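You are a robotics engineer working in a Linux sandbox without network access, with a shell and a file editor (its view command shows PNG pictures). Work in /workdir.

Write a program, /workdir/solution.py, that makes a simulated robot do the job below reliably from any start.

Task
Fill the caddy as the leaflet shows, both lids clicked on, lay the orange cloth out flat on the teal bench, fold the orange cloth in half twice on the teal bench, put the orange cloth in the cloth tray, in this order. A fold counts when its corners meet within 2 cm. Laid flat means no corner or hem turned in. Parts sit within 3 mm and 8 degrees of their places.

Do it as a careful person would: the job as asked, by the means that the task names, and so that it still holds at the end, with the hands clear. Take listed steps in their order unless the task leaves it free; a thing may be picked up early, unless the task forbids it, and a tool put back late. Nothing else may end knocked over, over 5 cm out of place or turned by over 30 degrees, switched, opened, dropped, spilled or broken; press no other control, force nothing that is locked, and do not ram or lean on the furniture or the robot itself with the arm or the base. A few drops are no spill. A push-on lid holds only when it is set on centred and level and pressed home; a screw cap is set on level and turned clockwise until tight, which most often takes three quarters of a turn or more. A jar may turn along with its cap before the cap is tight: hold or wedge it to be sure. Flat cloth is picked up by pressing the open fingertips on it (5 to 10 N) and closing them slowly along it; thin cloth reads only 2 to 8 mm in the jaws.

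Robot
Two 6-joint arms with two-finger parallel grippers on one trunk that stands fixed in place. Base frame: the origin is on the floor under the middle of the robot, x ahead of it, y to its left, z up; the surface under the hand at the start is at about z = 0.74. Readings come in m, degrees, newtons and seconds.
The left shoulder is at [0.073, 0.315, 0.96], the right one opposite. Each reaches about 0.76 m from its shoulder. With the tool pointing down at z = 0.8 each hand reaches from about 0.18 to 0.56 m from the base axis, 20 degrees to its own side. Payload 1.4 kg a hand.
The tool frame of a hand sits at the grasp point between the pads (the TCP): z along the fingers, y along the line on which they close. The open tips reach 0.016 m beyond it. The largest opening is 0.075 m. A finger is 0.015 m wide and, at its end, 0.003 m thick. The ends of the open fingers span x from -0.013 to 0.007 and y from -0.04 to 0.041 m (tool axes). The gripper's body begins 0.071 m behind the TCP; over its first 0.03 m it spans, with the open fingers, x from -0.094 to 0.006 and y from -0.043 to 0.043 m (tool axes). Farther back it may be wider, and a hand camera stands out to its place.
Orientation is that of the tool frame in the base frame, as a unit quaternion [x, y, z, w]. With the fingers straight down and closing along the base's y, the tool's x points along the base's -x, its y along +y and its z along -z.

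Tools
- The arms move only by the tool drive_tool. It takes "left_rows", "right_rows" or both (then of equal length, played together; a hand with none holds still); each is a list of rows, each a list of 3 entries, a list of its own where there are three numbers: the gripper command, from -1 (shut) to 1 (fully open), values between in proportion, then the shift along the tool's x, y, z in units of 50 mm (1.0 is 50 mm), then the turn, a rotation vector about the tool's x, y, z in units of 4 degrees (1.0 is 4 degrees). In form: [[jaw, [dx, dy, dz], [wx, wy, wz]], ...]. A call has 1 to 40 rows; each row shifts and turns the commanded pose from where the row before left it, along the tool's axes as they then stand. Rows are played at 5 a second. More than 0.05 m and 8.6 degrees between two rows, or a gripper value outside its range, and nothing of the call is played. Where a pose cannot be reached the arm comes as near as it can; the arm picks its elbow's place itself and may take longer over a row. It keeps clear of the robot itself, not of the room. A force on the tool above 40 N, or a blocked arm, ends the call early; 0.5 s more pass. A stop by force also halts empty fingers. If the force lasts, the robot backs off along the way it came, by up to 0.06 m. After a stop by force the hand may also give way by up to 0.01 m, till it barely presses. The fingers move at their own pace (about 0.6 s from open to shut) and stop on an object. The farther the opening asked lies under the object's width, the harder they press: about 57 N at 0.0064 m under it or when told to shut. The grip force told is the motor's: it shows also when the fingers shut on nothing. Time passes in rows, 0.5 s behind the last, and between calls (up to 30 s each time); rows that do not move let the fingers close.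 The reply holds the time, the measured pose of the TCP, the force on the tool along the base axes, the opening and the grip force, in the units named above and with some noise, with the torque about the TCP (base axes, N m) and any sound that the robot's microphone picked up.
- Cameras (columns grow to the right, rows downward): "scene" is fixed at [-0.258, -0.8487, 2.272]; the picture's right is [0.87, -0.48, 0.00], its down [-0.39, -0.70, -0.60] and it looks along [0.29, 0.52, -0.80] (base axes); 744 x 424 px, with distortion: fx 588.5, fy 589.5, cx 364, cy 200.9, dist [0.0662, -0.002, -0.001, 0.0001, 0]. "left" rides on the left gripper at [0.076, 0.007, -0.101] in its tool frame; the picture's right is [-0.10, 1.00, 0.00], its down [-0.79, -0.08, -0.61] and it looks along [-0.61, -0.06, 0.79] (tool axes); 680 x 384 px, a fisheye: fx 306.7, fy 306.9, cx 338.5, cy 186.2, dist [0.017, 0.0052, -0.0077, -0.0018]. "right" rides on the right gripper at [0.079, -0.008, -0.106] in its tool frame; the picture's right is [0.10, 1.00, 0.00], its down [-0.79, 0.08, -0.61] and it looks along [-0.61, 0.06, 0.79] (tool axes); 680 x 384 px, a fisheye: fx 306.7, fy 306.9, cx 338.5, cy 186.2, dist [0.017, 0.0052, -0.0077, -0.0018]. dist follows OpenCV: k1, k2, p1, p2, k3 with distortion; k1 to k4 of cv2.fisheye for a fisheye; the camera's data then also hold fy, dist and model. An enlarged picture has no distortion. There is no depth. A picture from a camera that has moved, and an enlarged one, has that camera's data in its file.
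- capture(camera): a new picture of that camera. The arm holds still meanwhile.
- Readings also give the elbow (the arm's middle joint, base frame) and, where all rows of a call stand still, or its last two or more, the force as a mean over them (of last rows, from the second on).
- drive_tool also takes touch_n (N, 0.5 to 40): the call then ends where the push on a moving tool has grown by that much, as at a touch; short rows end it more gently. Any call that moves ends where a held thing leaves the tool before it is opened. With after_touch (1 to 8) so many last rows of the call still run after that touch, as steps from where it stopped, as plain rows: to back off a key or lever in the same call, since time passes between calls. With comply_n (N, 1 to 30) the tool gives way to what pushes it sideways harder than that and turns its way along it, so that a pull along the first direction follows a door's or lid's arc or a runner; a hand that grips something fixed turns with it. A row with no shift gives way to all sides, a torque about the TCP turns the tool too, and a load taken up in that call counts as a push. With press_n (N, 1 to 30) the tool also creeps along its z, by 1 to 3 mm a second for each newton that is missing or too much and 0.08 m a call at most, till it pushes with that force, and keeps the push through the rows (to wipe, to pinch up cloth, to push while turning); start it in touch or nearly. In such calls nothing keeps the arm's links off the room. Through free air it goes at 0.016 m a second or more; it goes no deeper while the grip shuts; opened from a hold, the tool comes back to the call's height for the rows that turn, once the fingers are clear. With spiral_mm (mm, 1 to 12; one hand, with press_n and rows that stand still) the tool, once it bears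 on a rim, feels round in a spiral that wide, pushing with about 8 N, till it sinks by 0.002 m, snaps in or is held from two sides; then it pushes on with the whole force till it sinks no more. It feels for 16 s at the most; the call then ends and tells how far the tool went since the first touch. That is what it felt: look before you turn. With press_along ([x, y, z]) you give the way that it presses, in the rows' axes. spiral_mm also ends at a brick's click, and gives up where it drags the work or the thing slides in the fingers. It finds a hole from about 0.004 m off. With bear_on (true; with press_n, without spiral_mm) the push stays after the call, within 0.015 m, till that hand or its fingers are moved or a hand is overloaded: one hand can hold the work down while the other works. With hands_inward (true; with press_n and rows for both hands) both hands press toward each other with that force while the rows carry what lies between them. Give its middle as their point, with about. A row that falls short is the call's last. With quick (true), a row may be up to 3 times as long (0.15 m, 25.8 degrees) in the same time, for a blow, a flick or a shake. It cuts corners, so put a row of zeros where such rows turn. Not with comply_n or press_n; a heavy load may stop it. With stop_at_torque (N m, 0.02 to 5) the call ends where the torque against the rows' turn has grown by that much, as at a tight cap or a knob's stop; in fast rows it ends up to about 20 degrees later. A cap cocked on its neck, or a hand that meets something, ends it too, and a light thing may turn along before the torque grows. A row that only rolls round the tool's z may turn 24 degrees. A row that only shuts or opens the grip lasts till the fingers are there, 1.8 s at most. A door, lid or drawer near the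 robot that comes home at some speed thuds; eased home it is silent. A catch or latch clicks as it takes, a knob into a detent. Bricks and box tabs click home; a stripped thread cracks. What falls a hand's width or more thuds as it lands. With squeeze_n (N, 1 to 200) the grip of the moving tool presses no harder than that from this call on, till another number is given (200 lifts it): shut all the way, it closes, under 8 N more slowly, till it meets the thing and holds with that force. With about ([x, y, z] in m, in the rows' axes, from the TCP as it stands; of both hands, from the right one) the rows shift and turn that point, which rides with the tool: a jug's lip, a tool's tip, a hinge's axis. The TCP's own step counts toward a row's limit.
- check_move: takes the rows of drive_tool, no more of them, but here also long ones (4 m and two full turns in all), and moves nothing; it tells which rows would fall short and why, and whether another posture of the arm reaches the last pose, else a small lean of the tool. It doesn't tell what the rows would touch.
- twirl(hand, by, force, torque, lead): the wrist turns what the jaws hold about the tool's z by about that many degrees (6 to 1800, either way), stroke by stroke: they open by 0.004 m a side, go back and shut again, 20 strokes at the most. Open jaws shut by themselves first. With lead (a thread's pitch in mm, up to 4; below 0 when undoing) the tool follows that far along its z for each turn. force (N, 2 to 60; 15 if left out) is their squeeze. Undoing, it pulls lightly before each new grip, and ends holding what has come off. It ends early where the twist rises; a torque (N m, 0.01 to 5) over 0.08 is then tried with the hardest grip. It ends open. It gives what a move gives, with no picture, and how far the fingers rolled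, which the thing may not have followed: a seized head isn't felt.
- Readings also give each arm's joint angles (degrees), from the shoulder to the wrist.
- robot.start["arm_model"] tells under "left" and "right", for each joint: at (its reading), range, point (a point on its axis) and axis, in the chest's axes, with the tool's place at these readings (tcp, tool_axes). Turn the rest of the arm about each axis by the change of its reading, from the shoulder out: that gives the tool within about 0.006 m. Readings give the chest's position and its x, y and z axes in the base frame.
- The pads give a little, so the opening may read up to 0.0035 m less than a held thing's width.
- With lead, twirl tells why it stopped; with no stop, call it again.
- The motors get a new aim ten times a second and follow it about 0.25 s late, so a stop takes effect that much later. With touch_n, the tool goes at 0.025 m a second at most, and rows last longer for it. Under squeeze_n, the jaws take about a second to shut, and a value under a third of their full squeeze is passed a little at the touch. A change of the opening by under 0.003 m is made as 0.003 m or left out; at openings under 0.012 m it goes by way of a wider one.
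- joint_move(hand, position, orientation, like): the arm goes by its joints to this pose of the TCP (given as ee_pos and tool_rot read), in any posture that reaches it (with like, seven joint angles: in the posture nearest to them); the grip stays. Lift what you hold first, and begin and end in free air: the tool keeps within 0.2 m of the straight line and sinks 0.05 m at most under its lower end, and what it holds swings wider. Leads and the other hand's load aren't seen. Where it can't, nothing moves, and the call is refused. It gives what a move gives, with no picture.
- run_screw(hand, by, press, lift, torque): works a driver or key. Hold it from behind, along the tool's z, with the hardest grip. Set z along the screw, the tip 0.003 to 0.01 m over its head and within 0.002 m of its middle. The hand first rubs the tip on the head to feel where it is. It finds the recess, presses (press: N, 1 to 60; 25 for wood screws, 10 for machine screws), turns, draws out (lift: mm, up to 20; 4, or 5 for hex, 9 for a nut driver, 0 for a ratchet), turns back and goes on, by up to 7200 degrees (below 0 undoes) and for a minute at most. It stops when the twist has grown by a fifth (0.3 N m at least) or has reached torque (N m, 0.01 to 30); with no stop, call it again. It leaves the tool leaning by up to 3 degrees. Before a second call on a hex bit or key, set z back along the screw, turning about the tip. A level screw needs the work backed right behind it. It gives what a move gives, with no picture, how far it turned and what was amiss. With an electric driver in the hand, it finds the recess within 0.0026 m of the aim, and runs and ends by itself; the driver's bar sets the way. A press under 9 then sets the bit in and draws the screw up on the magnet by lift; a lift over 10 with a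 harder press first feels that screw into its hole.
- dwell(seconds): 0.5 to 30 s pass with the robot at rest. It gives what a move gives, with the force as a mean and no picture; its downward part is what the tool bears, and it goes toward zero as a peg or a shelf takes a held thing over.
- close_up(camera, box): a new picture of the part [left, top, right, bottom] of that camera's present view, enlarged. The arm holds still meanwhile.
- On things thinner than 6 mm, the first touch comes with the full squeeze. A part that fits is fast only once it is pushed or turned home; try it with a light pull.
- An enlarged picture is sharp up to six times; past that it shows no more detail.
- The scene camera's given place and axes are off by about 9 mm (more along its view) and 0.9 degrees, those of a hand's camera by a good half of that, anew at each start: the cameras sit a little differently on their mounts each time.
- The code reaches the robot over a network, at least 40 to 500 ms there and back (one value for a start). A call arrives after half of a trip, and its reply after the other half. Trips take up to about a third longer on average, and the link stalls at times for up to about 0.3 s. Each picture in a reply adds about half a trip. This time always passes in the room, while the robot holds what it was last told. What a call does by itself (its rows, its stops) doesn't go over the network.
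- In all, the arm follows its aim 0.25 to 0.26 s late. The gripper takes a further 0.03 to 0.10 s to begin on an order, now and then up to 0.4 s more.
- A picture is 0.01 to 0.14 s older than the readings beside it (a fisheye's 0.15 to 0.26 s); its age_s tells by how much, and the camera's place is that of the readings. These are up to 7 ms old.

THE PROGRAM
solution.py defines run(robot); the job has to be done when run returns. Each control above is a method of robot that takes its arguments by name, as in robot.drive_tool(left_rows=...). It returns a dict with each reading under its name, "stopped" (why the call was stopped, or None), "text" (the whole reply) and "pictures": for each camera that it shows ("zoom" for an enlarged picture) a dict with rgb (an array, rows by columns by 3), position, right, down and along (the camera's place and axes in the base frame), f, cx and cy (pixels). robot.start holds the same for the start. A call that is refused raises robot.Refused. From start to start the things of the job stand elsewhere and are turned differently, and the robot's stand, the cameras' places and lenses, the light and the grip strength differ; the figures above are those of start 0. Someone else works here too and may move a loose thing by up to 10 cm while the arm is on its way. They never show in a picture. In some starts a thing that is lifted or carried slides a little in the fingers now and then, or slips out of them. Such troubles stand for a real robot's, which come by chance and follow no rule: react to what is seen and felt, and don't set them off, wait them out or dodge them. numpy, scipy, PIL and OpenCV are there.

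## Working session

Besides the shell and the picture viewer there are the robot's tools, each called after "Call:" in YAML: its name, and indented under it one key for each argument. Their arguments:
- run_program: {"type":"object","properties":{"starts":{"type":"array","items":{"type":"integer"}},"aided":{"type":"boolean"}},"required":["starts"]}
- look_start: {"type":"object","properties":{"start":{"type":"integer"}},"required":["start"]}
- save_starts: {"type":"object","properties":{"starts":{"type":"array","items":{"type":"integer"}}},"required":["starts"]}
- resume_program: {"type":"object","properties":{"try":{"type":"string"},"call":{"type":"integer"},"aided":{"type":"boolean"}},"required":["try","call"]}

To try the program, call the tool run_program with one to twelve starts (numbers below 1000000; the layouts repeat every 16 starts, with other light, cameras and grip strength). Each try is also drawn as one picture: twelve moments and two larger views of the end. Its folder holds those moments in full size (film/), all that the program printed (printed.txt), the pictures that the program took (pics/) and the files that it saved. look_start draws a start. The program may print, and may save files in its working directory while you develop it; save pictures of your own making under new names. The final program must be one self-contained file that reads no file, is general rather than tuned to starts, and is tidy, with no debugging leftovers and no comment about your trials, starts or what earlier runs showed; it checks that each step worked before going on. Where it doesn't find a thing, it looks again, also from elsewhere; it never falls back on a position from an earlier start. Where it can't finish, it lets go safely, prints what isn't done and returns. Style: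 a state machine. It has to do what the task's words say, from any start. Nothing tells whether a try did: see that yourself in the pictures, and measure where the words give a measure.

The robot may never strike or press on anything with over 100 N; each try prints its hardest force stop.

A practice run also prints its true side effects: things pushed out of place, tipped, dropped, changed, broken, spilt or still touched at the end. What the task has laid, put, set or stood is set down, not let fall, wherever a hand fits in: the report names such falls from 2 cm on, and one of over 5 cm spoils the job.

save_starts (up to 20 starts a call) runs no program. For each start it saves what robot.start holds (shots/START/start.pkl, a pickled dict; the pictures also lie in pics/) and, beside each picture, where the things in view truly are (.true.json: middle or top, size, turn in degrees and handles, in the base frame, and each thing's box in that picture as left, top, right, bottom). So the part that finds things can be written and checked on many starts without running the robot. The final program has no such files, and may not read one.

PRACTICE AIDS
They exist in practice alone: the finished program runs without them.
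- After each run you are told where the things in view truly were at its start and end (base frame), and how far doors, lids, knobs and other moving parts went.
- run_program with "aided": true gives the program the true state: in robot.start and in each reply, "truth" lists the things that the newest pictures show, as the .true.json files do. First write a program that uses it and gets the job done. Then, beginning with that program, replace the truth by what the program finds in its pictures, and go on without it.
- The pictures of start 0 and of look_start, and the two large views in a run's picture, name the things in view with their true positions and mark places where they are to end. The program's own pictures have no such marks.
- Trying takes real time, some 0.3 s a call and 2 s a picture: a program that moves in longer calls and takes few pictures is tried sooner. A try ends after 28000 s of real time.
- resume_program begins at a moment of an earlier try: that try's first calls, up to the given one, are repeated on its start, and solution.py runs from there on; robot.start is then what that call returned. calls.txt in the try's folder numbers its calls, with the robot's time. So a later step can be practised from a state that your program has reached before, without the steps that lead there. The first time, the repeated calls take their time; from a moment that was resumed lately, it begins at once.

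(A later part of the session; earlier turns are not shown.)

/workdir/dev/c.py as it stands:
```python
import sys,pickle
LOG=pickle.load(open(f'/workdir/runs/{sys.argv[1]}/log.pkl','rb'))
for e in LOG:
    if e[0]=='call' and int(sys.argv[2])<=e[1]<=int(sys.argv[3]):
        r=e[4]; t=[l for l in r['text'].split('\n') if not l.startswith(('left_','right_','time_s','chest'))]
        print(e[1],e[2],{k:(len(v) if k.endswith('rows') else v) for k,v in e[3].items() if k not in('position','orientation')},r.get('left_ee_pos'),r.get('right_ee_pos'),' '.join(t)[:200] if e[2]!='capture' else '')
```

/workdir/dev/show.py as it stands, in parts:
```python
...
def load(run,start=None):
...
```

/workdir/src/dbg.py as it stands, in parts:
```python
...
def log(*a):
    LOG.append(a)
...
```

```bash
cd /workdir/src; cat p1_arm.py p4_hands.py
```

```text
# ---------------------------------------------------------------------- arms

JOINTS = [0, 1, 3, 4, 5, 6]
LIMIT_MARGIN = np.radians(3.0)
HAND_MASS_CENTRE = np.array([-0.04, 0.0, -0.12])
STIFFNESS = np.array([80.0, 80.0, 80.0, 10.0, 10.0, 10.0])
BACKMOST_SHOULDER = np.radians(-26)
LEAST_BEND = np.radians(15)
RUN_UP = np.radians([0.4, 1.3, 1.8, 1.8, 1.0, 1.0])
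HAND_BALLS = np.array([(0, 0, 0), (-0.044, 0.035, -0.08), (-0.044, -0.035, -0.08), (-0.044, 0, -0.166),
                       (0.078, 0, -0.115)])
BALL_RADII = np.array([0.025, 0.054, 0.054, 0.078, 0.05, 0.075, 0.07, 0.075, 0.082])
PLATFORM_EDGE = np.array([0.16, 0.87])


def apart(first, second):
    """The gap between two arms, given the middles of their balls."""
    return (norm(first[..., None, :] - second[..., None, :, :]) - BALL_RADII - BALL_RADII[:, None]).min((-1, -2))


class Chain:
    """Kinematics of one arm: a turret, three parallel pitch joints and a two-axis wrist."""

    def __init__(self, model, chest):
        self.at = np.radians(model["at"])[JOINTS]
        self.low, self.high = np.radians(model["range"])[JOINTS].T
        self.points = np.array(model["point"])[JOINTS] + chest
        self.axes = unit(np.array(model["axis"])[JOINTS])
        self.tool = Pose(np.array(model["tcp"]) + chest, squared_up(np.array(model["tool_axes"]).T))
        self.wrist = self.points[5] + self.axes[5] * ((self.points[4] - self.points[5]) @ self.axes[5])
        self.radial = cross(self.axes[1], UP)
        self.base = self.points[0]
        self.upper, self.fore = (self._in_plane(link) for link in np.diff(self.points[1:4], axis=0))
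        self.low[1:3] = BACKMOST_SHOULDER, self.at[2] - np.angle(self.fore / self.upper) + LEAST_BEND

    def frames(self, q):
        """The tool's pose, and a point on and the direction of each joint's axis."""
        rot, shift, points, axes = np.eye(3), np.zeros(3), [], []
        for point, axis, angle in zip(self.points, self.axes, q - self.at):
            points.append(rot @ point + shift)
            axes.append(rot @ axis)
            step = turn(axis * angle)
            shift, rot = shift + rot @ (point - step @ point), rot @ step
        return Pose(rot @ self.tool.p + shift, rot @ self.tool.R), np.array(points), np.array(axes)

    def forward(self, q):
        return self.frames(q)[0]

    def jacobian(self, q, at=None):
        pose, points, axes = self.frames(q)
        return np.vstack([np.cross(axes, (pose.p if at is None else at) - points).T, axes.T])

    def _in_plane(self, v):
        return v[..., 2] + 1j * dot(v, self.radial)

    def links(self, q):
        """Where the elbow and the forearm's end are, for one or many sets of joint angles."""
        swing, first, second = np.moveaxis(q - self.at, -1, 0)[:3]
        elbow = spun(self.axes[1], first, self.points[2] - self.points[1]) + self.points[1] - self.base
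        end = spun(self.axes[1], first + second, self.points[3] - self.points[2]) + elbow
        return [self.base + spun(self.axes[0], swing, point) for point in (elbow, end)]

    def inverse(self, pose):
        """Elbow-up joint angles for one or many poses; beyond reach the elbow comes out straight."""
        pitch_axis, tool = self.axes[1], self.tool
        wrist = pose.p + pose.R @ to_local(tool, self.wrist) - self.base
        swing = angle_about(UP, self.radial, wrist)
        wrist, back, along = (spun(UP, -swing, v) for v in (wrist, pose.R[..., 0], pose.R[..., 2]))
        tilt_axis = np.sign(self.axes[4] @ cross(pitch_axis, tool.R[:, 2])) * unit(cross(pitch_axis, along))
        pitch = angle_about(pitch_axis, self.axes[4], tilt_axis)
        link, tool_back, tool_along, roll_axis = (spun(pitch_axis, pitch, v) for v in (
            self.points[3] - self.wrist, tool.R[:, 0], tool.R[:, 2], self.axes[5]))
        span = self._in_plane(self.base + wrist + link - self.points[1])
        cosine = (abs(self.upper) ** 2 + abs(span) ** 2 - abs(self.fore) ** 2) / (2 * abs(self.upper) * abs(span))
        elbow = abs(self.upper) * span / abs(span) * np.exp(-1j * np.arccos(np.clip(cosine, -1, 1)))
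        first, second = np.angle(elbow / self.upper), np.angle((span - elbow) / self.fore)
        tilt = angle_about(tilt_axis, tool_along, along)
        roll = angle_about(spun(tilt_axis, tilt, roll_axis), spun(tilt_axis, tilt, tool_back), back)
        q = self.at + np.stack([swing * self.axes[0][2], first, second - first, pitch - second, tilt, roll], -1)
        middle = (self.low + self.high) / 2
        return middle + wrapped(q - middle)

    def room(self, q):
        return np.minimum(q - self.low, self.high - q).min(-1)

    def refine(self, q, pose, spread=0.001):
        """Joint angles near q that fit a read pose."""
        for _ in range(2):
            now, jac = self.forward(q), self.jacobian(q)
            weight = 1 / vec([1e-4] * 3, [spread] * 3)
            miss = vec(pose.p - now.p, turn_of(pose.R @ now.R.T)) * weight
            jac = jac * weight[:, None]
            q = q + np.linalg.solve(jac.T @ jac + np.eye(6) / 0.001 ** 2, jac.T @ miss)
        return q


class Arm:
    """One arm: its readings, the pose it was last told, its friction and its calibration."""

    strictness = 1.0

    def __init__(self, name, start):
        self.name = name
        self.chain = Chain(start["arm_model"][name], np.array(start["chest position"]))
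        self.q = self.chain.at.copy()
        self.told = self.chain.tool
        self.jaw = self.width = start[name + "_width"]
        self.force = np.zeros(3)
        self.squeeze = 0.0
        self.drag = np.radians([[0.35, 1.1, 0.8, 0.8, 0.8, 0.8]]) * [[-1], [1]]
        self.way = np.zeros(6)
        self.astray = False
        self.errors = np.zeros(13)
        camera = Picture(start["pictures"][name]).pose
        self.mount = Pose(to_local(self.chain.tool, camera.p), self.chain.tool.R.T @ camera.R)

    def read(self, reply):
        name = self.name
        if name + "_ee_pos" not in reply:
            return
        pose = Pose(np.array(reply[name + "_ee_pos"]), Rotation.from_quat(reply[name + "_tool_rot"]).as_matrix())
        self.q = self.chain.refine(np.radians(reply[name + "_joint angles"])[JOINTS], pose)
        self.width = reply[name + "_width"]
        self.squeeze = reply[name + "_finger_force"]
        self.force = np.array(reply.get(name + "_mean force", reply[name + "_force"]))

    def error_basis(self, q, pose):
        """How the joints' true angles depend on their errors: offsets, the elbow's sag and the turret's scale."""
        chain = self.chain
        lever = pose.p + pose.R @ HAND_MASS_CENTRE - chain.links(q)[0]
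        basis = np.tile(np.eye(6, 8), q.shape[:-1] + (1, 1))
        basis[..., 2, 6] = dot(cross(lever, -UP), spun(chain.axes[0], q[..., 0] - chain.at[0], chain.axes[2]))
        basis[..., 0, 7] = q[..., 0]
        return basis

    def true_pose(self, q, errors):
        """The errors are eight of the joints, then the shift and the tilt of the arm's foot."""
        tool = self.chain.forward(q + self.error_basis(q, self.chain.forward(q)) @ errors[:8])
        foot, tilt = self.chain.base, turn(vec(errors[11:], 0))
        return Pose(foot + errors[8:11] + tilt @ (tool.p - foot), tilt @ tool.R)

    def error_jacobian(self, q):
        pose = self.chain.forward(q)
        swivel = np.cross(np.eye(3), pose.p - self.chain.base).T
        foot = np.block([[np.eye(3), swivel], [np.zeros((3, 3)), np.eye(3)]])
        return np.hstack([self.chain.jacobian(q) @ self.error_basis(q, pose), foot[:, :5]])

    @property
    def pose(self):
        return self.true_pose(self.q, self.errors)

    @property
    def stance(self):
        return stance_of(self.pose)

    @property
    def laden(self):
        return self.width > self.jaw + 0.0008 and self.jaw < 0.001

    def solve(self, pose):
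        """The readings at which the tool truly has a pose, or each of many."""
        foot, tilt = self.chain.base, turn(vec(self.errors[11:], 0))
        pose = Pose(foot + (pose.p - foot - self.errors[8:11]) @ tilt, tilt.T @ pose.R)
        q = self.chain.inverse(pose)
        return q - self.error_basis(q, pose) @ self.errors[:8]

    def reaches(self, pose, margin=LIMIT_MARGIN):
        return self.chain.room(self.solve(pose)) >= margin

    def balls(self, pose):
        """The middles of balls that enclose hand and forearm."""
        elbow, end = (point[..., None, :] for point in self.chain.links(self.solve(pose)))
        return np.concatenate([carried(pose, HAND_BALLS), end + (elbow - end) * [[0], [0.28], [0.56], [0.85]]], -2)

    def comfortable(self, pose, sag=0.0):
        """Whether poses are well in reach and, even if commanded that much lower, clear of the robot's platform."""
        beyond = np.maximum(self.balls(pose)[..., ::2] - PLATFORM_EDGE - [0, sag], 0)
        return self.reaches(pose, 2 * LIMIT_MARGIN) & np.all(norm(beyond) > BALL_RADII - 0.005, -1)

    def joints_for(self, pose):
        if not self.reaches(pose, 0.0):
            raise Trouble(f"the {self.name} hand cannot reach {np.round(pose.p, 3)}")
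        return self.solve(pose)

    @property
    def lag(self):
        return self.chain.refine(self.chain.inverse(self.told), self.told) - self.q

    def commands(self, path, share=1.0):
        """Joint commands that lead each moving joint by its friction."""
        lead, before, out = self.lag.clip(*self.drag), self.q, []
        for q in path:
            moving = np.abs(q - before) > np.radians(0.025)
            way = np.sign(q - before)
            drag = np.where(way > 0, self.drag[1], self.drag[0])
            lead = np.where(moving, drag * share, lead)
            self.way = np.where(moving, way, self.way)
            before = np.where(moving, q, before)
            out.append(q + lead if self.chain.room(q + lead) > 0 else q)
        return out

    def effort(self, q, force, point=(0, 0, TIP)):
        """The lead of the joints that makes a point of the tool push with a force."""
        return self.chain.jacobian(q, to_world(self.chain.forward(q), point))[:3].T @ force / STIFFNESS

    def learn(self, before):
        """Take the lag of the joints that have just slid as their friction."""
        lag = self.lag
        for joint, moved in enumerate(self.q - before):
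            if moved * self.way[joint] > np.radians(0.08) and abs(lag[joint]) < np.radians(3):
                side = int(moved > 0)
                gain = 0.8 if abs(moved) < np.radians(3) else 0.3
                self.drag[side, joint] += gain * (lag[joint] - self.drag[side, joint])
        self.drag.sort(axis=0)


class Motion:
    """Moves the arms in true coordinates and takes pictures."""

    def __init__(self, robot):
        self.robot = robot
        self.arms = {name: Arm(name, robot.start) for name in HANDS}
        self.reply, self.snaps = robot.start, 0

    def call(self, control, **arguments):
        try:
            reply = getattr(self.robot, control)(**arguments)
        except self.robot.Refused as refusal:
            raise Trouble(f"{control} was refused: {refusal}") from refusal
        for arm in self.arms.values():
            arm.read(reply)
        self.reply = reply
        self.snaps += bool(re.search(r"heard:.*(snap|click)", reply["text"]))
        return reply

    def play(self, tracks, **options):
        """Play lists of (commanded pose, opening), one for each arm. True if all of it ran."""
        count = max(len(track) for track in tracks.values())
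        tracks = {arm: [(arm.told, arm.jaw)] + track + track[-1:] * (count - len(track))
                  for arm, track in tracks.items()}
        steps = {arm: [track[0]] for arm, track in tracks.items()}
        for i in range(count):
            pairs = {arm: track[i:i + 2] for arm, track in tracks.items()}
            size = max(max(norm(b.p - a.p) / 0.049, norm(turn_of(a.R.T @ b.R)) / np.radians(8.4))
                       for (a, _), (b, _) in pairs.values())
            parts = int(size) + 1
            for arm, ((a, _), (b, jaw)) in pairs.items():
                steps[arm] += [(between(a, b, (k + 1) / parts), jaw) for k in range(parts)]
        total = len(next(iter(steps.values()))) - 1
        return all(self._drive({arm: track[i:i + 41] for arm, track in steps.items()}, options)
                   for i in range(0, total, 40))

    def _drive(self, tracks, options):
        rows = {arm.name + "_rows": [[float(np.clip(2 * jaw / OPEN - 1, -1, 1)),
                                      (to_local(a, b.p) / 0.05).round(7).tolist(),
                                      (np.degrees(turn_of(a.R.T @ b.R)) / 4).round(7).tolist()]
                                     for (a, _), (b, jaw) in zip(track, track[1:])]
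                for arm, track in tracks.items()}
        reply = self.call("drive_tool", **rows, **options)
        cut = reply["stopped"] or "out of reach" in reply["text"]
        row = re.search(r"row (\d+)", reply["stopped"] or reply["text"]) if cut else None
        for arm, track in tracks.items():
            last = min(int(row.group(1)), len(track) - 1) if row else len(track) - 1
            arm.told, arm.jaw = track[last]
            if "row's line" in reply["text"]:
                along = unit(arm.told.p - track[last - 1][0].p)
                arm.told = shifted(arm.told, along * ((arm.chain.forward(arm.q).p - arm.told.p) @ along))
            elif cut:
                arm.told = between(track[last - 1][0], arm.told, 0.5)
            arm.astray |= bool(cut)
        if "now the measured one" in reply["text"]:
            for arm in self.arms.values():
                arm.told, arm.astray = arm.chain.forward(arm.q), False
        return not cut

    def follow(self, paths, jaws=None, share=1.0, rest=0, press=0.0, **options):
        """Take the arms through lists of joint readings, one a row, with the fingertips pressing down so hard."""
        tracks, befores = {}, {}
        for arm, path in paths.items():
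            self.regain(arm)
            openings = np.broadcast_to(arm.jaw if jaws is None else jaws, len(path))
            track = [(arm.chain.forward(q + arm.effort(q, -press * UP)), jaw)
                     for q, jaw in zip(arm.commands(path, share), openings)]
            tracks[arm], befores[arm] = track + track[-1:] * rest, arm.q
        done = self.play(tracks, **options)
        if done and not press:
            for arm, before in befores.items():
                arm.learn(before)
        return done

    @staticmethod
    def paces(length, step):
        """Parts of a way, one a row, that start and end gently."""
        count = int(np.ceil(length / step)) or 1
        weights = np.minimum(np.minimum(np.arange(1, count + 3), np.arange(count + 2, 0, -1)), 3.0)
        if count < 3:
            weights = np.ones(count)
        return np.cumsum(weights) / weights.sum()

    def through(self, ways, step, **options):
        """Move at an even pace through lists of joint readings, equally many for each arm."""
< truncated lines 303-356 >
...n self.play({arm: [(arm.chain.forward(arm.solve(shifted(pose, shift * part)) + lead), arm.jaw)
                                for part in self.paces(norm(shift), step)]})

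    def regain(self, arm):
        """In free air, make sure of the commanded pose after a call that was cut short."""
        if arm.astray:
            now, arm.astray = arm.chain.forward(arm.q), False
            with suppress(Trouble):
                self.call("joint_move", hand=arm.name, position=now.p.tolist(),
                          orientation=Rotation.from_matrix(now.R).as_quat().tolist())
                arm.told = now

    def push(self, loads, point=(0, 0, TIP), rows=3, **options):
        """Lead each tool from where it stands so that a point of it presses with a force."""
        return self.play({arm: [(arm.chain.forward(arm.q + arm.lag + arm.effort(arm.q, force, point) * share), arm.jaw)
                                for share in np.arange(1, rows + 1) / rows] for arm, force in loads.items()}, **options)

    def grip(self, arms, opening, rows=1, **options):
        """Open or shut the fingers, evenly over some rows."""
        return self.play({arm: [(arm.told, jaw) for jaw in np.linspace(arm.jaw, opening, rows + 1)[1:]] for arm in arms}, **options)

    def picture(self, camera, box=None):
        if box is None:
            return Picture(self.call("capture", camera=camera)["pictures"][camera])
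        return Picture(self.call("close_up", camera=camera, box=[int(v) for v in box])["pictures"]["zoom"])



# ------------------------------------------------------------ looking and going

CRUISE = 0.95
ARM_GAP = 0.012
VIEWS = ((0, 0, 0, 0.36), (-50, 10, 15, 0.30), (45, 25, -15, 0.33), (-20, 35, 0, 0.40), (25, -8, 20, 0.30),
         (-75, 0, -15, 0.33), (70, 5, 10, 0.32))
YAW_STEPS, LEAN_STEPS = (grid.ravel() for grid in np.meshgrid(np.arange(-120.0, 121, 6), np.arange(-60.0, 81, 4)))
SHELF = Plan((0.13, -0.25), (0.75, 0.8), 0.003)
Post = namedtuple("Post", "foot radius height")


class Hands(Motion):
    """Motion that is guided by the hand cameras."""

    def __init__(self, robot):
        super().__init__(robot)
        self.survey = Survey(self.arms.values())
        self.left, self.right = self.arms["left"], self.arms["right"]
        self.own = {self.left: "caddy", self.right: "tray"}
        self.posts, self.maps = {}, {}

    def look(self, arm, box=None, fixtures=(), search=False):
        """A posed picture; the named fixtures in it refine the calibration."""
        picture = self.survey.adopt(self.picture(arm.name, box), arm)
        picture.shows = [name for name in fixtures if self.survey.observe(picture, name, search)]
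        return picture

    @staticmethod
    def viewing(arm, target, rot, distance, down=17.0, aside=0.0):
        """The tool's pose from which a target shows at these angles from the fingers' direction."""
        sight = unit(vec(-np.tan(np.radians(down)), np.tan(np.radians(aside)), 1))
        return Pose(target - rot @ (sight * distance + arm.mount.p), rot)

    @staticmethod
    def bearing(arm, point):
        return heading(point - arm.chain.base)

    def gaps(self, points, ignore=()):
        """How far points are from the fixed things, the robot's platform and the standing parts."""
        x, y, z = np.moveaxis(to_local(self.survey.pose_of("caddy"), points), -1, 0)
        caddy, tray = FIXTURES["caddy"], FIXTURES["tray"]
        across = np.abs(to_local(self.survey.pose_of("tray"), points)[..., :2]).max(-1)
        gaps = {"caddy": np.maximum.reduce([np.abs(x) - caddy.half[0], np.abs(y) - caddy.half[1], z - caddy.height]),
                "leaflet": np.maximum.reduce([0.05 + 0.6 * z - 0.8 * x, -0.19 - y, z - 0.26]),
                "walls": np.minimum(0.29 - x, 0.37 - y),
                "platform": norm(np.maximum(points[..., ::2] - PLATFORM_EDGE, 0)) - 0.008,
                "tray": np.maximum(np.abs(across - tray.half[0] + 0.003) - 0.003, z - tray.height)}
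        for name, (foot, radius, height) in self.posts.items():
            gaps[name] = np.maximum(norm(points[..., :2] - foot[:2]) - radius, points[..., 2] - foot[2] - height)
        cells = tuple(np.moveaxis(np.clip(SHELF.index(points), 0, np.array(SHELF.xy.shape[:2]) - 1).astype(int), -1, 0))
        if "covered" in self.maps:
            gaps["leaflet"] = np.maximum(gaps["leaflet"], self.maps["covered"][cells] - 0.3 * z - 0.005)
        if "cloth" in self.maps:
            gaps["cloth"] = np.maximum(self.maps["cloth"][cells] + 0.004, z - 0.055)
        return np.minimum.reduce([gap for name, gap in gaps.items() if name not in ignore])

    def clearance(self, arm, poses, opening, ignore=()):
        """How far a hand keeps from all things at each of several poses; only the fingers may touch the bench."""
        fingers, body = (carried(poses, points) for points in hand_points(opening))
        forearm = self.gaps(arm.balls(poses)[..., 5:, :]) - BALL_RADII[5:]
        return np.concatenate([self.gaps(fingers, ignore), self.gaps(body), body[..., 2] - BENCH_Z, forearm], -1).min(-1)

    def stances(self, wishes, opening, sag=0.0, gap=ARM_GAP):
        """The stances nearest to the wished ones that are in reach and clear of all things and of each other."""
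        options = []
        for arm, (tip, yaw, lean, roll) in wishes.items():
            yaws, leans = yaw + YAW_STEPS, lean + LEAN_STEPS
            poses = tipped(tip, yaws, leans, roll)
            costs = np.hypot(arm.strictness * YAW_STEPS, 1.3 * LEAN_STEPS)
            costs = 0.3 * costs if arm.laden else costs + 30 * (leans < -0.5)
            good = np.flatnonzero(arm.comfortable(poses, sag) & (leans > (-40 if arm.laden else -15)))
            clear = self.clearance(arm, picked(poses, good), arm.width if arm.laden else opening)
            if np.all(clear < 0):
                raise Trouble(f"the {arm.name} hand finds no room at {np.round(tip, 3)}")
            costs[good] = np.hypot(costs[good], 8000 * np.maximum(0.012 - clear, 0))
            good = good[clear >= 0]
            options.append((costs[good] ** 2, yaws[good], leans[good], arm.balls(picked(poses, good))))
        options += [(np.zeros(1), None, None, arm.balls(arm.pose)[None]) for arm in self.own if arm not in wishes]
        return {arm: wishes[arm]._replace(yaw=yaws[i], lean=leans[i])
                for arm, (_, yaws, leans, _), i in zip(wishes, options, self._pair(*options, gap))}

    @staticmethod
    def _pair(first, second, gap):
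        """The cheapest pair of two arms' options in which they keep clear of each other."""
        order = np.argsort(first[0][:, None] + second[0], axis=None)
        for start in range(0, min(len(order), 100000), 2000):
            i, j = np.divmod(order[start:start + 2000], len(second[0]))
            clear = np.flatnonzero(apart(first[3][i], second[3][j]) > gap)
            if len(clear):
                return i[clear[0]], j[clear[0]]
        raise Trouble("the hands would meet")

    def _course(self, ways, gap):
        """Joint readings along lists of wished stances, and the index of the wish that each is on its way to."""
        knots = {arm: np.array([vec(*stance) for stance in (arm.stance, *way)]) for arm, way in ways.items()}
        for way in knots.values():
            way[:, 3] = np.unwrap(way[:, 3], period=360)
        lengths = np.max([norm(np.diff(way, axis=0) * np.repeat([1, 0.002], 3)) for way in knots.values()], 0)
        paths, legs, last = {arm: [] for arm in ways}, [], {arm: way[0] for arm, way in knots.items()}
        for i, length in enumerate(lengths):
            for part in np.linspace(0, 1, int(length / 0.04) + 2)[1:]:
                wishes = {arm: way[i] + (way[i + 1] - way[i]) * part for arm, way in knots.items()}
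                stay = 0.0 if (i, part) == (len(lengths) - 1, 1) else 0.3
                wishes = {arm: Stance(wish[:3], *(wish + (last[arm] - wish) * stay)[3:5], wish[5]) for arm, wish in wishes.items()}
                for arm, stance in self.stances(wishes, max(arm.jaw for arm in ways), gap=gap).items():
                    last[arm] = vec(*stance)
                    paths[arm].append(arm.solve(tipped(*stance)))
                legs.append(i)
        return paths, legs

    def sweep(self, ways, step=0.015, **options):
        """Take the fingertips through lists of wished stances, with more room if the robot finds the arms too near."""
        for gap in ARM_GAP + np.array([0.0, 0.015, 0.03]):
            paths, legs = self._course(ways, gap)
            if self.through(paths, step, **options):
                return
            if self.reply["stopped"]:
                break
            leg = legs[np.argmin(sum(norm(path - arm.q) for arm, path in paths.items()))]
            ways, step = {arm: way[leg:] for arm, way in ways.items()}, step * 0.7
        raise Trouble(f"a move was stopped: {self.reply['stopped'] or 'out of reach'}")

    def raised(self, arm, pose, height):
        """A reachable pose at least this high, over or else behind the given one."""
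        lifted = shifted(pose, UP * max(height - pose.p[2], 0))
        yaw = self.bearing(arm, pose.p)
        for back, lean in itertools.product((0, 0.03, 0.06, 0.1, 0.15), (0, 8, 16, 25)):
            goal = Pose(lifted.p - towards(yaw) * back, turn(towards(yaw - 90) * np.radians(lean)) @ pose.R)
            if arm.reaches(goal):
                return goal
        raise Trouble(f"the {arm.name} hand has no room above {np.round(pose.p, 3)}")

    def swing(self, goals, step, detour=True, **options):
        """Turn each joint evenly, both arms together or one first, so that they keep clear of each other."""
        ways = {arm: np.linspace(arm.q, arm.joints_for(goals[arm]) if arm in goals else arm.q, 11) for arm in self.own}
        left, right = (arm.balls(stacked([arm.true_pose(q, arm.errors) for q in way])) for arm, way in ways.items())
        gaps, even = apart(left[:, None], right), np.arange(11)
        early, late = np.minimum(np.arange(21), 10), np.maximum(np.arange(21) - 10, 0)
        timing = max(((even, even), (early, late), (late, early)), key=lambda t: min(gaps[t][1:-1].min(), 2 * ARM_GAP))
        if detour and gaps[timing].min() < min(gaps[0, 0], ARM_GAP) - 0.008 and not any(arm.laden for arm in ways):
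            homes = {arm: self.home(arm) for arm in self.own}
            return self.swing(homes, step, False) and self.swing(goals, step, False, **options)
        return self.through({arm: ways[arm][steps[1:]] for arm, steps in zip(ways, timing) if arm in goals}, step,
                            **options)

    def travel(self, goals, height=CRUISE, **options):
        """Go up, across and down to the goals."""
        overs = {arm: self.raised(arm, goal, height) for arm, goal in goals.items()}
        low = any(goal.p[2] < height for goal in goals.values())
        for pace in (0.025, 0.015, 0.01):
            ups = {arm: self.raised(arm, arm.pose, height) for arm in goals if arm.pose.p[2] < height - 0.02}
            if ((not ups or self.straight(ups, pace)) and self.swing(overs, 1.6 * pace, **({} if low else options))
                    and (not low or self.straight(goals, pace, **options))):
                return
            if self.reply["stopped"]:
                break
        raise Trouble(f"a move was stopped: {self.reply['stopped'] or 'out of reach'}")

    @staticmethod
    def home(arm):
        """A pose on the hand's own side, high over the bench's front edge."""
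        yaw = np.sign(arm.chain.base[1]) * 25
        return Pose(vec(arm.chain.base[:2], 1.0) + towards(yaw) * 0.24, pointing(yaw))

    def park(self, *arms):
        self.travel({arm: self.home(arm) for arm in arms}, jaws=OPEN)

    def find_fixtures(self):
        """Look about until each hand has seen its own fingers and, roughly, the fixture on its side."""
        blind, places = set(self.own), {}
        for aside, out, yaw in ((0, 0.22, 0), (0.1, 0.22, 25), (-0.1, 0.22, -25), (0, 0.3, 0), (0.1, 0.27, -40),
                                (-0.1, 0.27, 40), (0, 0.18, 50), (0, 0.18, -50)):
            arms = [arm for arm in self.own if arm in blind or arm not in places]
            if not arms:
                break
            self.travel({arm: Pose(vec(arm.chain.base[:2] + [out, aside], 1.0), pointing(yaw, 8)) for arm in arms},
                        jaws=OPEN, rest=1)
            for arm in arms:
                picture = self.look(arm)
                if arm in blind and self.survey.observe_fingers(picture):
                    blind.remove(arm)
                place = self.survey.match(picture, self.own[arm])
                if place is not None:
                    places[arm] = vec(place[:2], BENCH_Z)
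        if len(places) < len(self.own):
            raise Trouble("the caddy or the tray was not found")
        return places

    def fixture_view(self, arm, target, swing, lean, roll, distance):
        tray, yaw = self.own[arm] == "tray", self.bearing(arm, target) + swing * np.sign(arm.chain.base[1])
        for more, farther, down in itertools.product((0, 10, 20), (0, 0.04, -0.03), (19, 25)):
            rot = turn(towards(yaw) * np.radians(roll)) @ pointing(yaw, lean + more)
            goal = self.viewing(arm, target, rot, distance + farther + 0.04 * tray, down + 6 * tray)
            if goal.p[2] > 0.9 and arm.comfortable(goal):
                return goal
        return None

    def calibrate(self):
        """Look at the fixtures from many sides, which tells how the arms truly stand."""
        places, seen = self.find_fixtures(), dict.fromkeys(self.own, 0)
        for view in VIEWS * 2:
            goals = {arm: self.fixture_view(arm, places[arm], *view) for arm in self.own if seen[arm] < 6}
            goals = {arm: goal for arm, goal in goals.items() if goal is not None}
            if goals:
                self.travel(goals, 0.9, rest=1)
            for arm in goals:
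                if self.look(arm, fixtures=[self.own[arm]], search=True).shows:
                    places[arm] = self.survey.pose_of(self.own[arm]).p
                    seen[arm] += 1
        if min(seen.values()) < 3:
            raise Trouble("the caddy or the tray was not seen clearly")
        for arm, other in ((self.left, self.right), (self.right, self.left)):
            self.park(other)
            self.look_across(arm, self.own[other])
        self.park(self.right)

    def look_across(self, arm, name):
        """Look at the other hand's fixture, which ties the two arms' calibrations together."""
        target, side = self.survey.pose_of(name).p, np.sign(arm.chain.base[1])
        for spot in ((0.33, 0.02 * side), (0.42, 0.08 * side), (0.25, 0.0)):
            yaw = heading(target - vec(spot, 0))
            goal = Pose(vec(spot, 1.02), pointing(yaw, 25))
            if arm.comfortable(goal):
                self.travel({arm: goal}, rest=1)
                if self.look(arm, fixtures=[name], search=True).shows:
                    return
```

```bash
cd /workdir/dev; python3 c.py 107_start155 40 72 | cut -c1-330; python3 - <<'E'
import pickle
L=pickle.load(open('/workdir/runs/107_start155/log.pkl','rb'))
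for e in L:
    if e[0]=='call' and 44<=e[1]<=80 and e[4].get('truth'):
        print(e[1],[(t['name'],t.get('centre'),t.get('tilt_deg') or t.get('axis')) for t in e[4]['truth'] if 'dispens' in t['name'] or 'caddy' in t['name']])
    if e[0]=='call' and 44<=e[1]<=70: print('   ',e[1],e[4].get('left_force'),e[4].get('left_width'))
E
ls ../runs/107_start155/pics | head -60
```

```text
40 capture {'camera': 'left'} None None 
41 drive_tool {'left_rows': 6} [0.5226, 0.0671, 0.8833] [0.2867, -0.3984, 1.0021] left joints allow a turn about the tool's z of: [120.0, -120.0]
42 drive_tool {'left_rows': 3} [0.5221, 0.0699, 0.8429] [0.2866, -0.3984, 1.0021] left joints allow a turn about the tool's z of: [120.0, -120.0]
43 capture {'camera': 'left'} None None 
44 drive_tool {'left_rows': 2} [0.5267, 0.0672, 0.8375] [0.2865, -0.3984, 1.0021] left joints allow a turn about the tool's z of: [120.0, -110.0]
45 drive_tool {'left_rows': 9} [0.5431, 0.0557, 0.7884] [0.2864, -0.3984, 1.002] left joints allow a turn about the tool's z of: [120.0, -110.0]
46 capture {'camera': 'left'} None None 
47 drive_tool {'left_rows': 2} [0.5401, 0.0575, 0.7833] [0.2863, -0.3984, 1.002] left joints allow a turn about the tool's z of: [120.0, -120.0]
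48 drive_tool {'left_rows': 2} [0.539, 0.0572, 0.7828] [0.2862, -0.3984, 1.002] left joints allow a turn about the tool's z of: [120.0, -120.0]
49 drive_tool {'left_rows': 2} [0.5417, 0.0563, 0.7893] [0.2861, -0.3984, 1.0023] left joints allow a turn about the tool's z of: [120.0, -110.0]
50 drive_tool {'left_rows': 2} [0.5417, 0.0562, 0.7895] [0.286, -0.3984, 1.0023] left joints allow a turn about the tool's z of: [120.0, -110.0]
51 drive_tool {'left_rows': 1, 'squeeze_n': 25} [0.5417, 0.0562, 0.7896] [0.286, -0.3984, 1.0023] left joints allow a turn about the tool's z of: [120.0, -110.0]
52 drive_tool {'left_rows': 9} [0.5391, 0.06, 0.8237] [0.2858, -0.3984, 1.0022] left joints allow a turn about the tool's z of: [120.0, -120.0] stopped in row 9 (left hand): the held thing left the tool; the commanded pose is now the measured one
53 capture {'camera': 'left'} None None 
54 drive_tool {'left_rows': 3} [0.5362, 0.0608, 0.8337] [0.2863, -0.3981, 1.0019] left joints allow a turn about the tool's z of: [120.0, -120.0]
55 drive_tool {'left_rows': 16} [0.5425, 0.3635, 0.8386] [0.2863, -0.3981, 1.002] left joints allow a turn about the tool's z of: [90.0, -150.0]
56 drive_tool {'left_rows': 2} [0.5387, 0.3659, 0.8383] [0.2863, -0.3981, 1.002] left joints allow a turn about the tool's z of: [90.0, -150.0]
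57 capture {'camera': 'left'} None None 
58 drive_tool {'left_rows': 20} [0.5328, 0.3827, 0.8347] [0.2863, -0.3981, 1.002] left joints allow a turn about the tool's z of: [90.0, -150.0]
59 capture {'camera': 'left'} None None 
60 drive_tool {'left_rows': 19} [0.5519, 0.3853, 0.8194] [0.2863, -0.3981, 1.002] left joints allow a turn about the tool's z of: [90.0, -150.0]
61 drive_tool {'left_rows': 19} [0.5468, 0.3835, 0.8212] [0.2863, -0.3981, 1.002] left joints allow a turn about the tool's z of: [90.0, -150.0]
62 drive_tool {'left_rows': 19} [0.5432, 0.3825, 0.8223] [0.2863, -0.3982, 1.002] left joints allow a turn about the tool's z of: [90.0, -150.0]
63 drive_tool {'left_rows': 19} [0.5431, 0.3825, 0.8208] [0.2863, -0.3982, 1.002] left joints allow a turn about the tool's z of: [90.0, -150.0]
64 drive_tool {'left_rows': 18} [0.5411, 0.3825, 0.821] [0.2863, -0.3982, 1.002] left joints allow a turn about the tool's z of: [90.0, -150.0]
65 drive_tool {'left_rows': 8} [0.5513, 0.3837, 0.8127] [0.2863, -0.3982, 1.002] left joints allow a turn about the tool's z of: [90.0, -150.0]
66 drive_tool {'left_rows': 11} [0.5401, 0.3864, 0.8292] [0.2863, -0.3982, 1.002] left joints allow a turn about the tool's z of: [90.0, -150.0]
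67 capture {'camera': 'left'} None None 
68 drive_tool {'left_rows': 18} [0.5103, 0.3824, 0.8117] [0.2863, -0.3981, 1.002] left joints allow a turn about the tool's z of: [90.0, -150.0] stopped in row 18 (left hand): the held thing left the tool; the commanded pose is now the measured one
69 drive_tool {'left_rows': 1, 'squeeze_n': 200} [0.5101, 0.3829, 0.814] [0.2864, -0.398, 1.002] left joints allow a turn about the tool's z of: [90.0, -150.0]
70 drive_tool {'left_rows': 11} [0.4968, 0.3807, 0.8941] [0.2864, -0.398, 1.002] left joints allow a turn about the tool's z of: [90.0, -150.0]
71 drive_tool {'left_rows': 12} [0.2542, 0.1686, 0.9686] [0.2864, -0.3981, 1.002] left joints allow a turn about the tool's z of: [150.0, -100.0]
72 capture {'camera': 'left'} None None 
44 [('blue pump dispenser', [0.545, 0.06, 0.777], None), ('steel dispenser lid', [0.6, 0.155, 0.747], None), ('cleaning caddy', [0.535, 0.31, 0.753], None)]
    44 [-6.4, 2.6, -0.9] 0.075
45 [('blue pump dispenser', [0.545, 0.06, 0.777], None), ('steel dispenser lid', [0.6, 0.155, 0.747], None), ('cleaning caddy', [0.535, 0.31, 0.753], None)]
    45 [-6.1, 3.3, 0.2] 0.075
46 [('blue pump dispenser', [0.545, 0.06, 0.777], None), ('steel dispenser lid', [0.6, 0.155, 0.747], None), ('cleaning caddy', [0.535, 0.31, 0.753], None)]
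    46 None None
47 [('blue pump dispenser', [0.545, 0.06, 0.777], None), ('steel dispenser lid', [0.6, 0.155, 0.747], None), ('cleaning caddy', [0.535, 0.31, 0.753], None)]
    47 [8.1, -3.2, -1.5] 0.075
48 [('blue pump dispenser', [0.545, 0.06, 0.777], None), ('steel dispenser lid', [0.6, 0.155, 0.747], None), ('cleaning caddy', [0.535, 0.31, 0.753], None)]
    48 [0.2, 0.5, -1.3] 0.075
49 [('blue pump dispenser', [0.545, 0.06, 0.777], None), ('steel dispenser lid', [0.6, 0.155, 0.747], None), ('cleaning caddy', [0.535, 0.31, 0.753], None)]
    49 [2.8, -0.6, -1.6] 0.075
50 [('blue pump dispenser', [0.545, 0.06, 0.777], None), ('steel dispenser lid', [0.6, 0.155, 0.747], None), ('cleaning caddy', [0.535, 0.31, 0.753], None)]
    50 [2.6, -1.1, -1.6] 0.05
51 [('blue pump dispenser', [0.545, 0.06, 0.778], None), ('steel dispenser lid', [0.6, 0.155, 0.747], None), ('cleaning caddy', [0.535, 0.31, 0.753], None)]
    51 [1.8, -0.4, 0.7] 0.0429
52 [('blue pump dispenser', [0.536, 0.064, 0.778], None), ('steel dispenser lid', [0.6, 0.155, 0.747], None), ('cleaning caddy', [0.535, 0.31, 0.753], None)]
    52 [-2.5, 1.2, -0.6] 0.0331
53 [('blue pump dispenser', [0.536, 0.064, 0.778], None), ('steel dispenser lid', [0.6, 0.155, 0.747], None), ('cleaning caddy', [0.535, 0.31, 0.753], None)]
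    53 None None
54 [('blue pump dispenser', [0.534, 0.065, 0.79], None), ('steel dispenser lid', [0.6, 0.155, 0.747], None), ('cleaning caddy', [0.535, 0.31, 0.753], None)]
    54 [-6.2, 2.7, -0.9] 0.0331
55 [('blue pump dispenser', [0.561, 0.353, 0.804], None), ('steel dispenser lid', [0.6, 0.155, 0.747], None), ('cleaning caddy', [0.536, 0.317, 0.753], None)]
    55 [7.0, 0.5, -0.3] 0.0331
56 [('blue pump dispenser', [0.558, 0.355, 0.805], None), ('steel dispenser lid', [0.6, 0.155, 0.747], None), ('cleaning caddy', [0.536, 0.317, 0.753], None)]
    56 [6.4, 0.5, -0.3] 0.0331
57 [('blue pump dispenser', [0.557, 0.355, 0.805], None), ('steel dispenser lid', [0.6, 0.155, 0.747], None), ('cleaning caddy', [0.536, 0.317, 0.753], None)]
    57 None None
58 [('blue pump dispenser', [0.552, 0.374, 0.804], None), ('steel dispenser lid', [0.6, 0.155, 0.747], None), ('cleaning caddy', [0.536, 0.317, 0.753], None)]
    58 [-0.6, 0.6, 5.8] 0.0333
59 [('blue pump dispenser', [0.552, 0.374, 0.804], None), ('steel dispenser lid', [0.6, 0.155, 0.747], None), ('cleaning caddy', [0.536, 0.317, 0.753], None)]
    59 None None
60 [('blue pump dispenser', [0.574, 0.378, 0.79], None), ('steel dispenser lid', [0.6, 0.155, 0.747], None), ('cleaning caddy', [0.536, 0.317, 0.753], None)]
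    60 [-0.8, -0.4, 3.3] 0.0333
61 [('blue pump dispenser', [0.569, 0.375, 0.793], None), ('steel dispenser lid', [0.6, 0.155, 0.747], None), ('cleaning caddy', [0.536, 0.317, 0.753], None)]
    61 [1.8, 1.6, 4.7] 0.0331
62 [('blue pump dispenser', [0.566, 0.374, 0.794], None), ('steel dispenser lid', [0.6, 0.155, 0.747], None), ('cleaning caddy', [0.536, 0.317, 0.753], None)]
    62 [2.5, 1.2, 5.6] 0.0331
63 [('blue pump dispenser', [0.567, 0.374, 0.793], None), ('steel dispenser lid', [0.6, 0.155, 0.747], None), ('cleaning caddy', [0.536, 0.317, 0.753], None)]
    63 [1.4, 1.0, 6.6] 0.0331
64 [('blue pump dispenser', [0.566, 0.374, 0.794], None), ('steel dispenser lid', [0.6, 0.155, 0.747], None), ('cleaning caddy', [0.536, 0.317, 0.753], None)]
    64 [2.0, -0.2, 7.2] 0.0331
65 [('blue pump dispenser', [0.577, 0.376, 0.787], None), ('steel dispenser lid', [0.6, 0.155, 0.747], None), ('cleaning caddy', [0.536, 0.317, 0.753], None)]
    65 [0.0, 1.0, 9.8] 0.0331
66 [('blue pump dispenser', [0.562, 0.376, 0.797], None), ('steel dispenser lid', [0.6, 0.155, 0.747], None), ('cleaning caddy', [0.536, 0.317, 0.753], None)]
    66 [1.2, -0.6, -2.0] 0.0331
67 [('blue pump dispenser', [0.561, 0.376, 0.798], None), ('steel dispenser lid', [0.6, 0.155, 0.747], None), ('cleaning caddy', [0.536, 0.317, 0.753], None)]
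    67 None None
68 [('blue pump dispenser', [0.54, 0.369, 0.786], None), ('steel dispenser lid', [0.6, 0.155, 0.747], None), ('cleaning caddy', [0.536, 0.317, 0.753], None)]
    68 [-0.4, 0.5, 5.4] 0.0207
69 [('blue pump dispenser', [0.54, 0.369, 0.786], None), ('steel dispenser lid', [0.6, 0.155, 0.747], None), ('cleaning caddy', [0.536, 0.317, 0.753], None)]
    69 [-0.6, -0.2, 0.3] 0.0289
70 [('blue pump dispenser', [0.54, 0.369, 0.786], None), ('steel dispenser lid', [0.6, 0.155, 0.747], None), ('cleaning caddy', [0.536, 0.317, 0.753], None)]
    70 [-0.4, -0.2, -1.8] 0.0289
71 [('blue pump dispenser', [0.54, 0.369, 0.786], None), ('steel dispenser lid', [0.6, 0.155, 0.747], None), ('cleaning caddy', [0.536, 0.317, 0.753], None)]
72 [('blue pump dispenser', [0.54, 0.369, 0.786], None), ('steel dispenser lid', [0.6, 0.155, 0.747], None), ('cleaning caddy', [0.536, 0.317, 0.753], None)]
73 [('blue pump dispenser', [0.54, 0.369, 0.786], None), ('steel dispenser lid', [0.6, 0.155, 0.747], None), ('cleaning caddy', [0.536, 0.317, 0.753], None)]
74 [('blue pump dispenser', [0.54, 0.369, 0.786], None), ('steel dispenser lid', [0.6, 0.155, 0.747], None), ('cleaning caddy', [0.536, 0.317, 0.753], None)]
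75 [('blue pump dispenser', [0.54, 0.369, 0.786], None), ('steel dispenser lid', [0.6, 0.155, 0.747], None), ('cleaning caddy', [0.536, 0.317, 0.753], None)]
76 [('blue pump dispenser', [0.54, 0.369, 0.786], None), ('steel dispenser lid', [0.6, 0.155, 0.747], None), ('cleaning caddy', [0.536, 0.317, 0.753], None)]
77 [('blue pump dispenser', [0.54, 0.369, 0.786], None), ('steel dispenser lid', [0.6, 0.155, 0.747], None), ('cleaning caddy', [0.536, 0.317, 0.753], None)]
78 [('blue pump dispenser', [0.54, 0.369, 0.786], None), ('steel dispenser lid', [0.6, 0.155, 0.747], None), ('cleaning caddy', [0.536, 0.317, 0.753], None)]
79 [('blue pump dispenser', [0.54, 0.369, 0.786], None), ('steel dispenser lid', [0.6, 0.155, 0.747], None), ('cleaning caddy', [0.536, 0.317, 0.753], None)]
80 [('blue pump dispenser', [0.54, 0.369, 0.786], None), ('steel dispenser lid', [0.6, 0.155, 0.747], None), ('cleaning caddy', [0.536, 0.317, 0.753], None)]
000_left.json
000_left.png
000_right.json
000_right.png
000_scene.json
000_scene.png
002_left.json
002_left.png
003_right.json
003_right.png
006_left.json
006_left.png
007_right.json
007_right.png
009_left.json
009_left.png
010_right.json
010_right.png
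013_left.json
013_left.png
014_right.json
014_right.png
016_left.json
016_left.png
019_right.json
019_right.png
021_right.json
021_right.png
024_right.json
024_right.png
026_left.json
026_left.png
029_left.json
029_left.png
034_left.json
034_left.png
038_right.json
038_right.png
042_left.json
042_left.png
045_left.json
045_left.png
047_left.json
047_left.png
050_left.json
050_left.png
054_left.json
054_left.png
058_left.json
058_left.png
066_left.json
066_left.png
071_left.json
071_left.png
074_left.json
074_left.png
085_left.json
085_left.png
091_left.json
091_left.png
```

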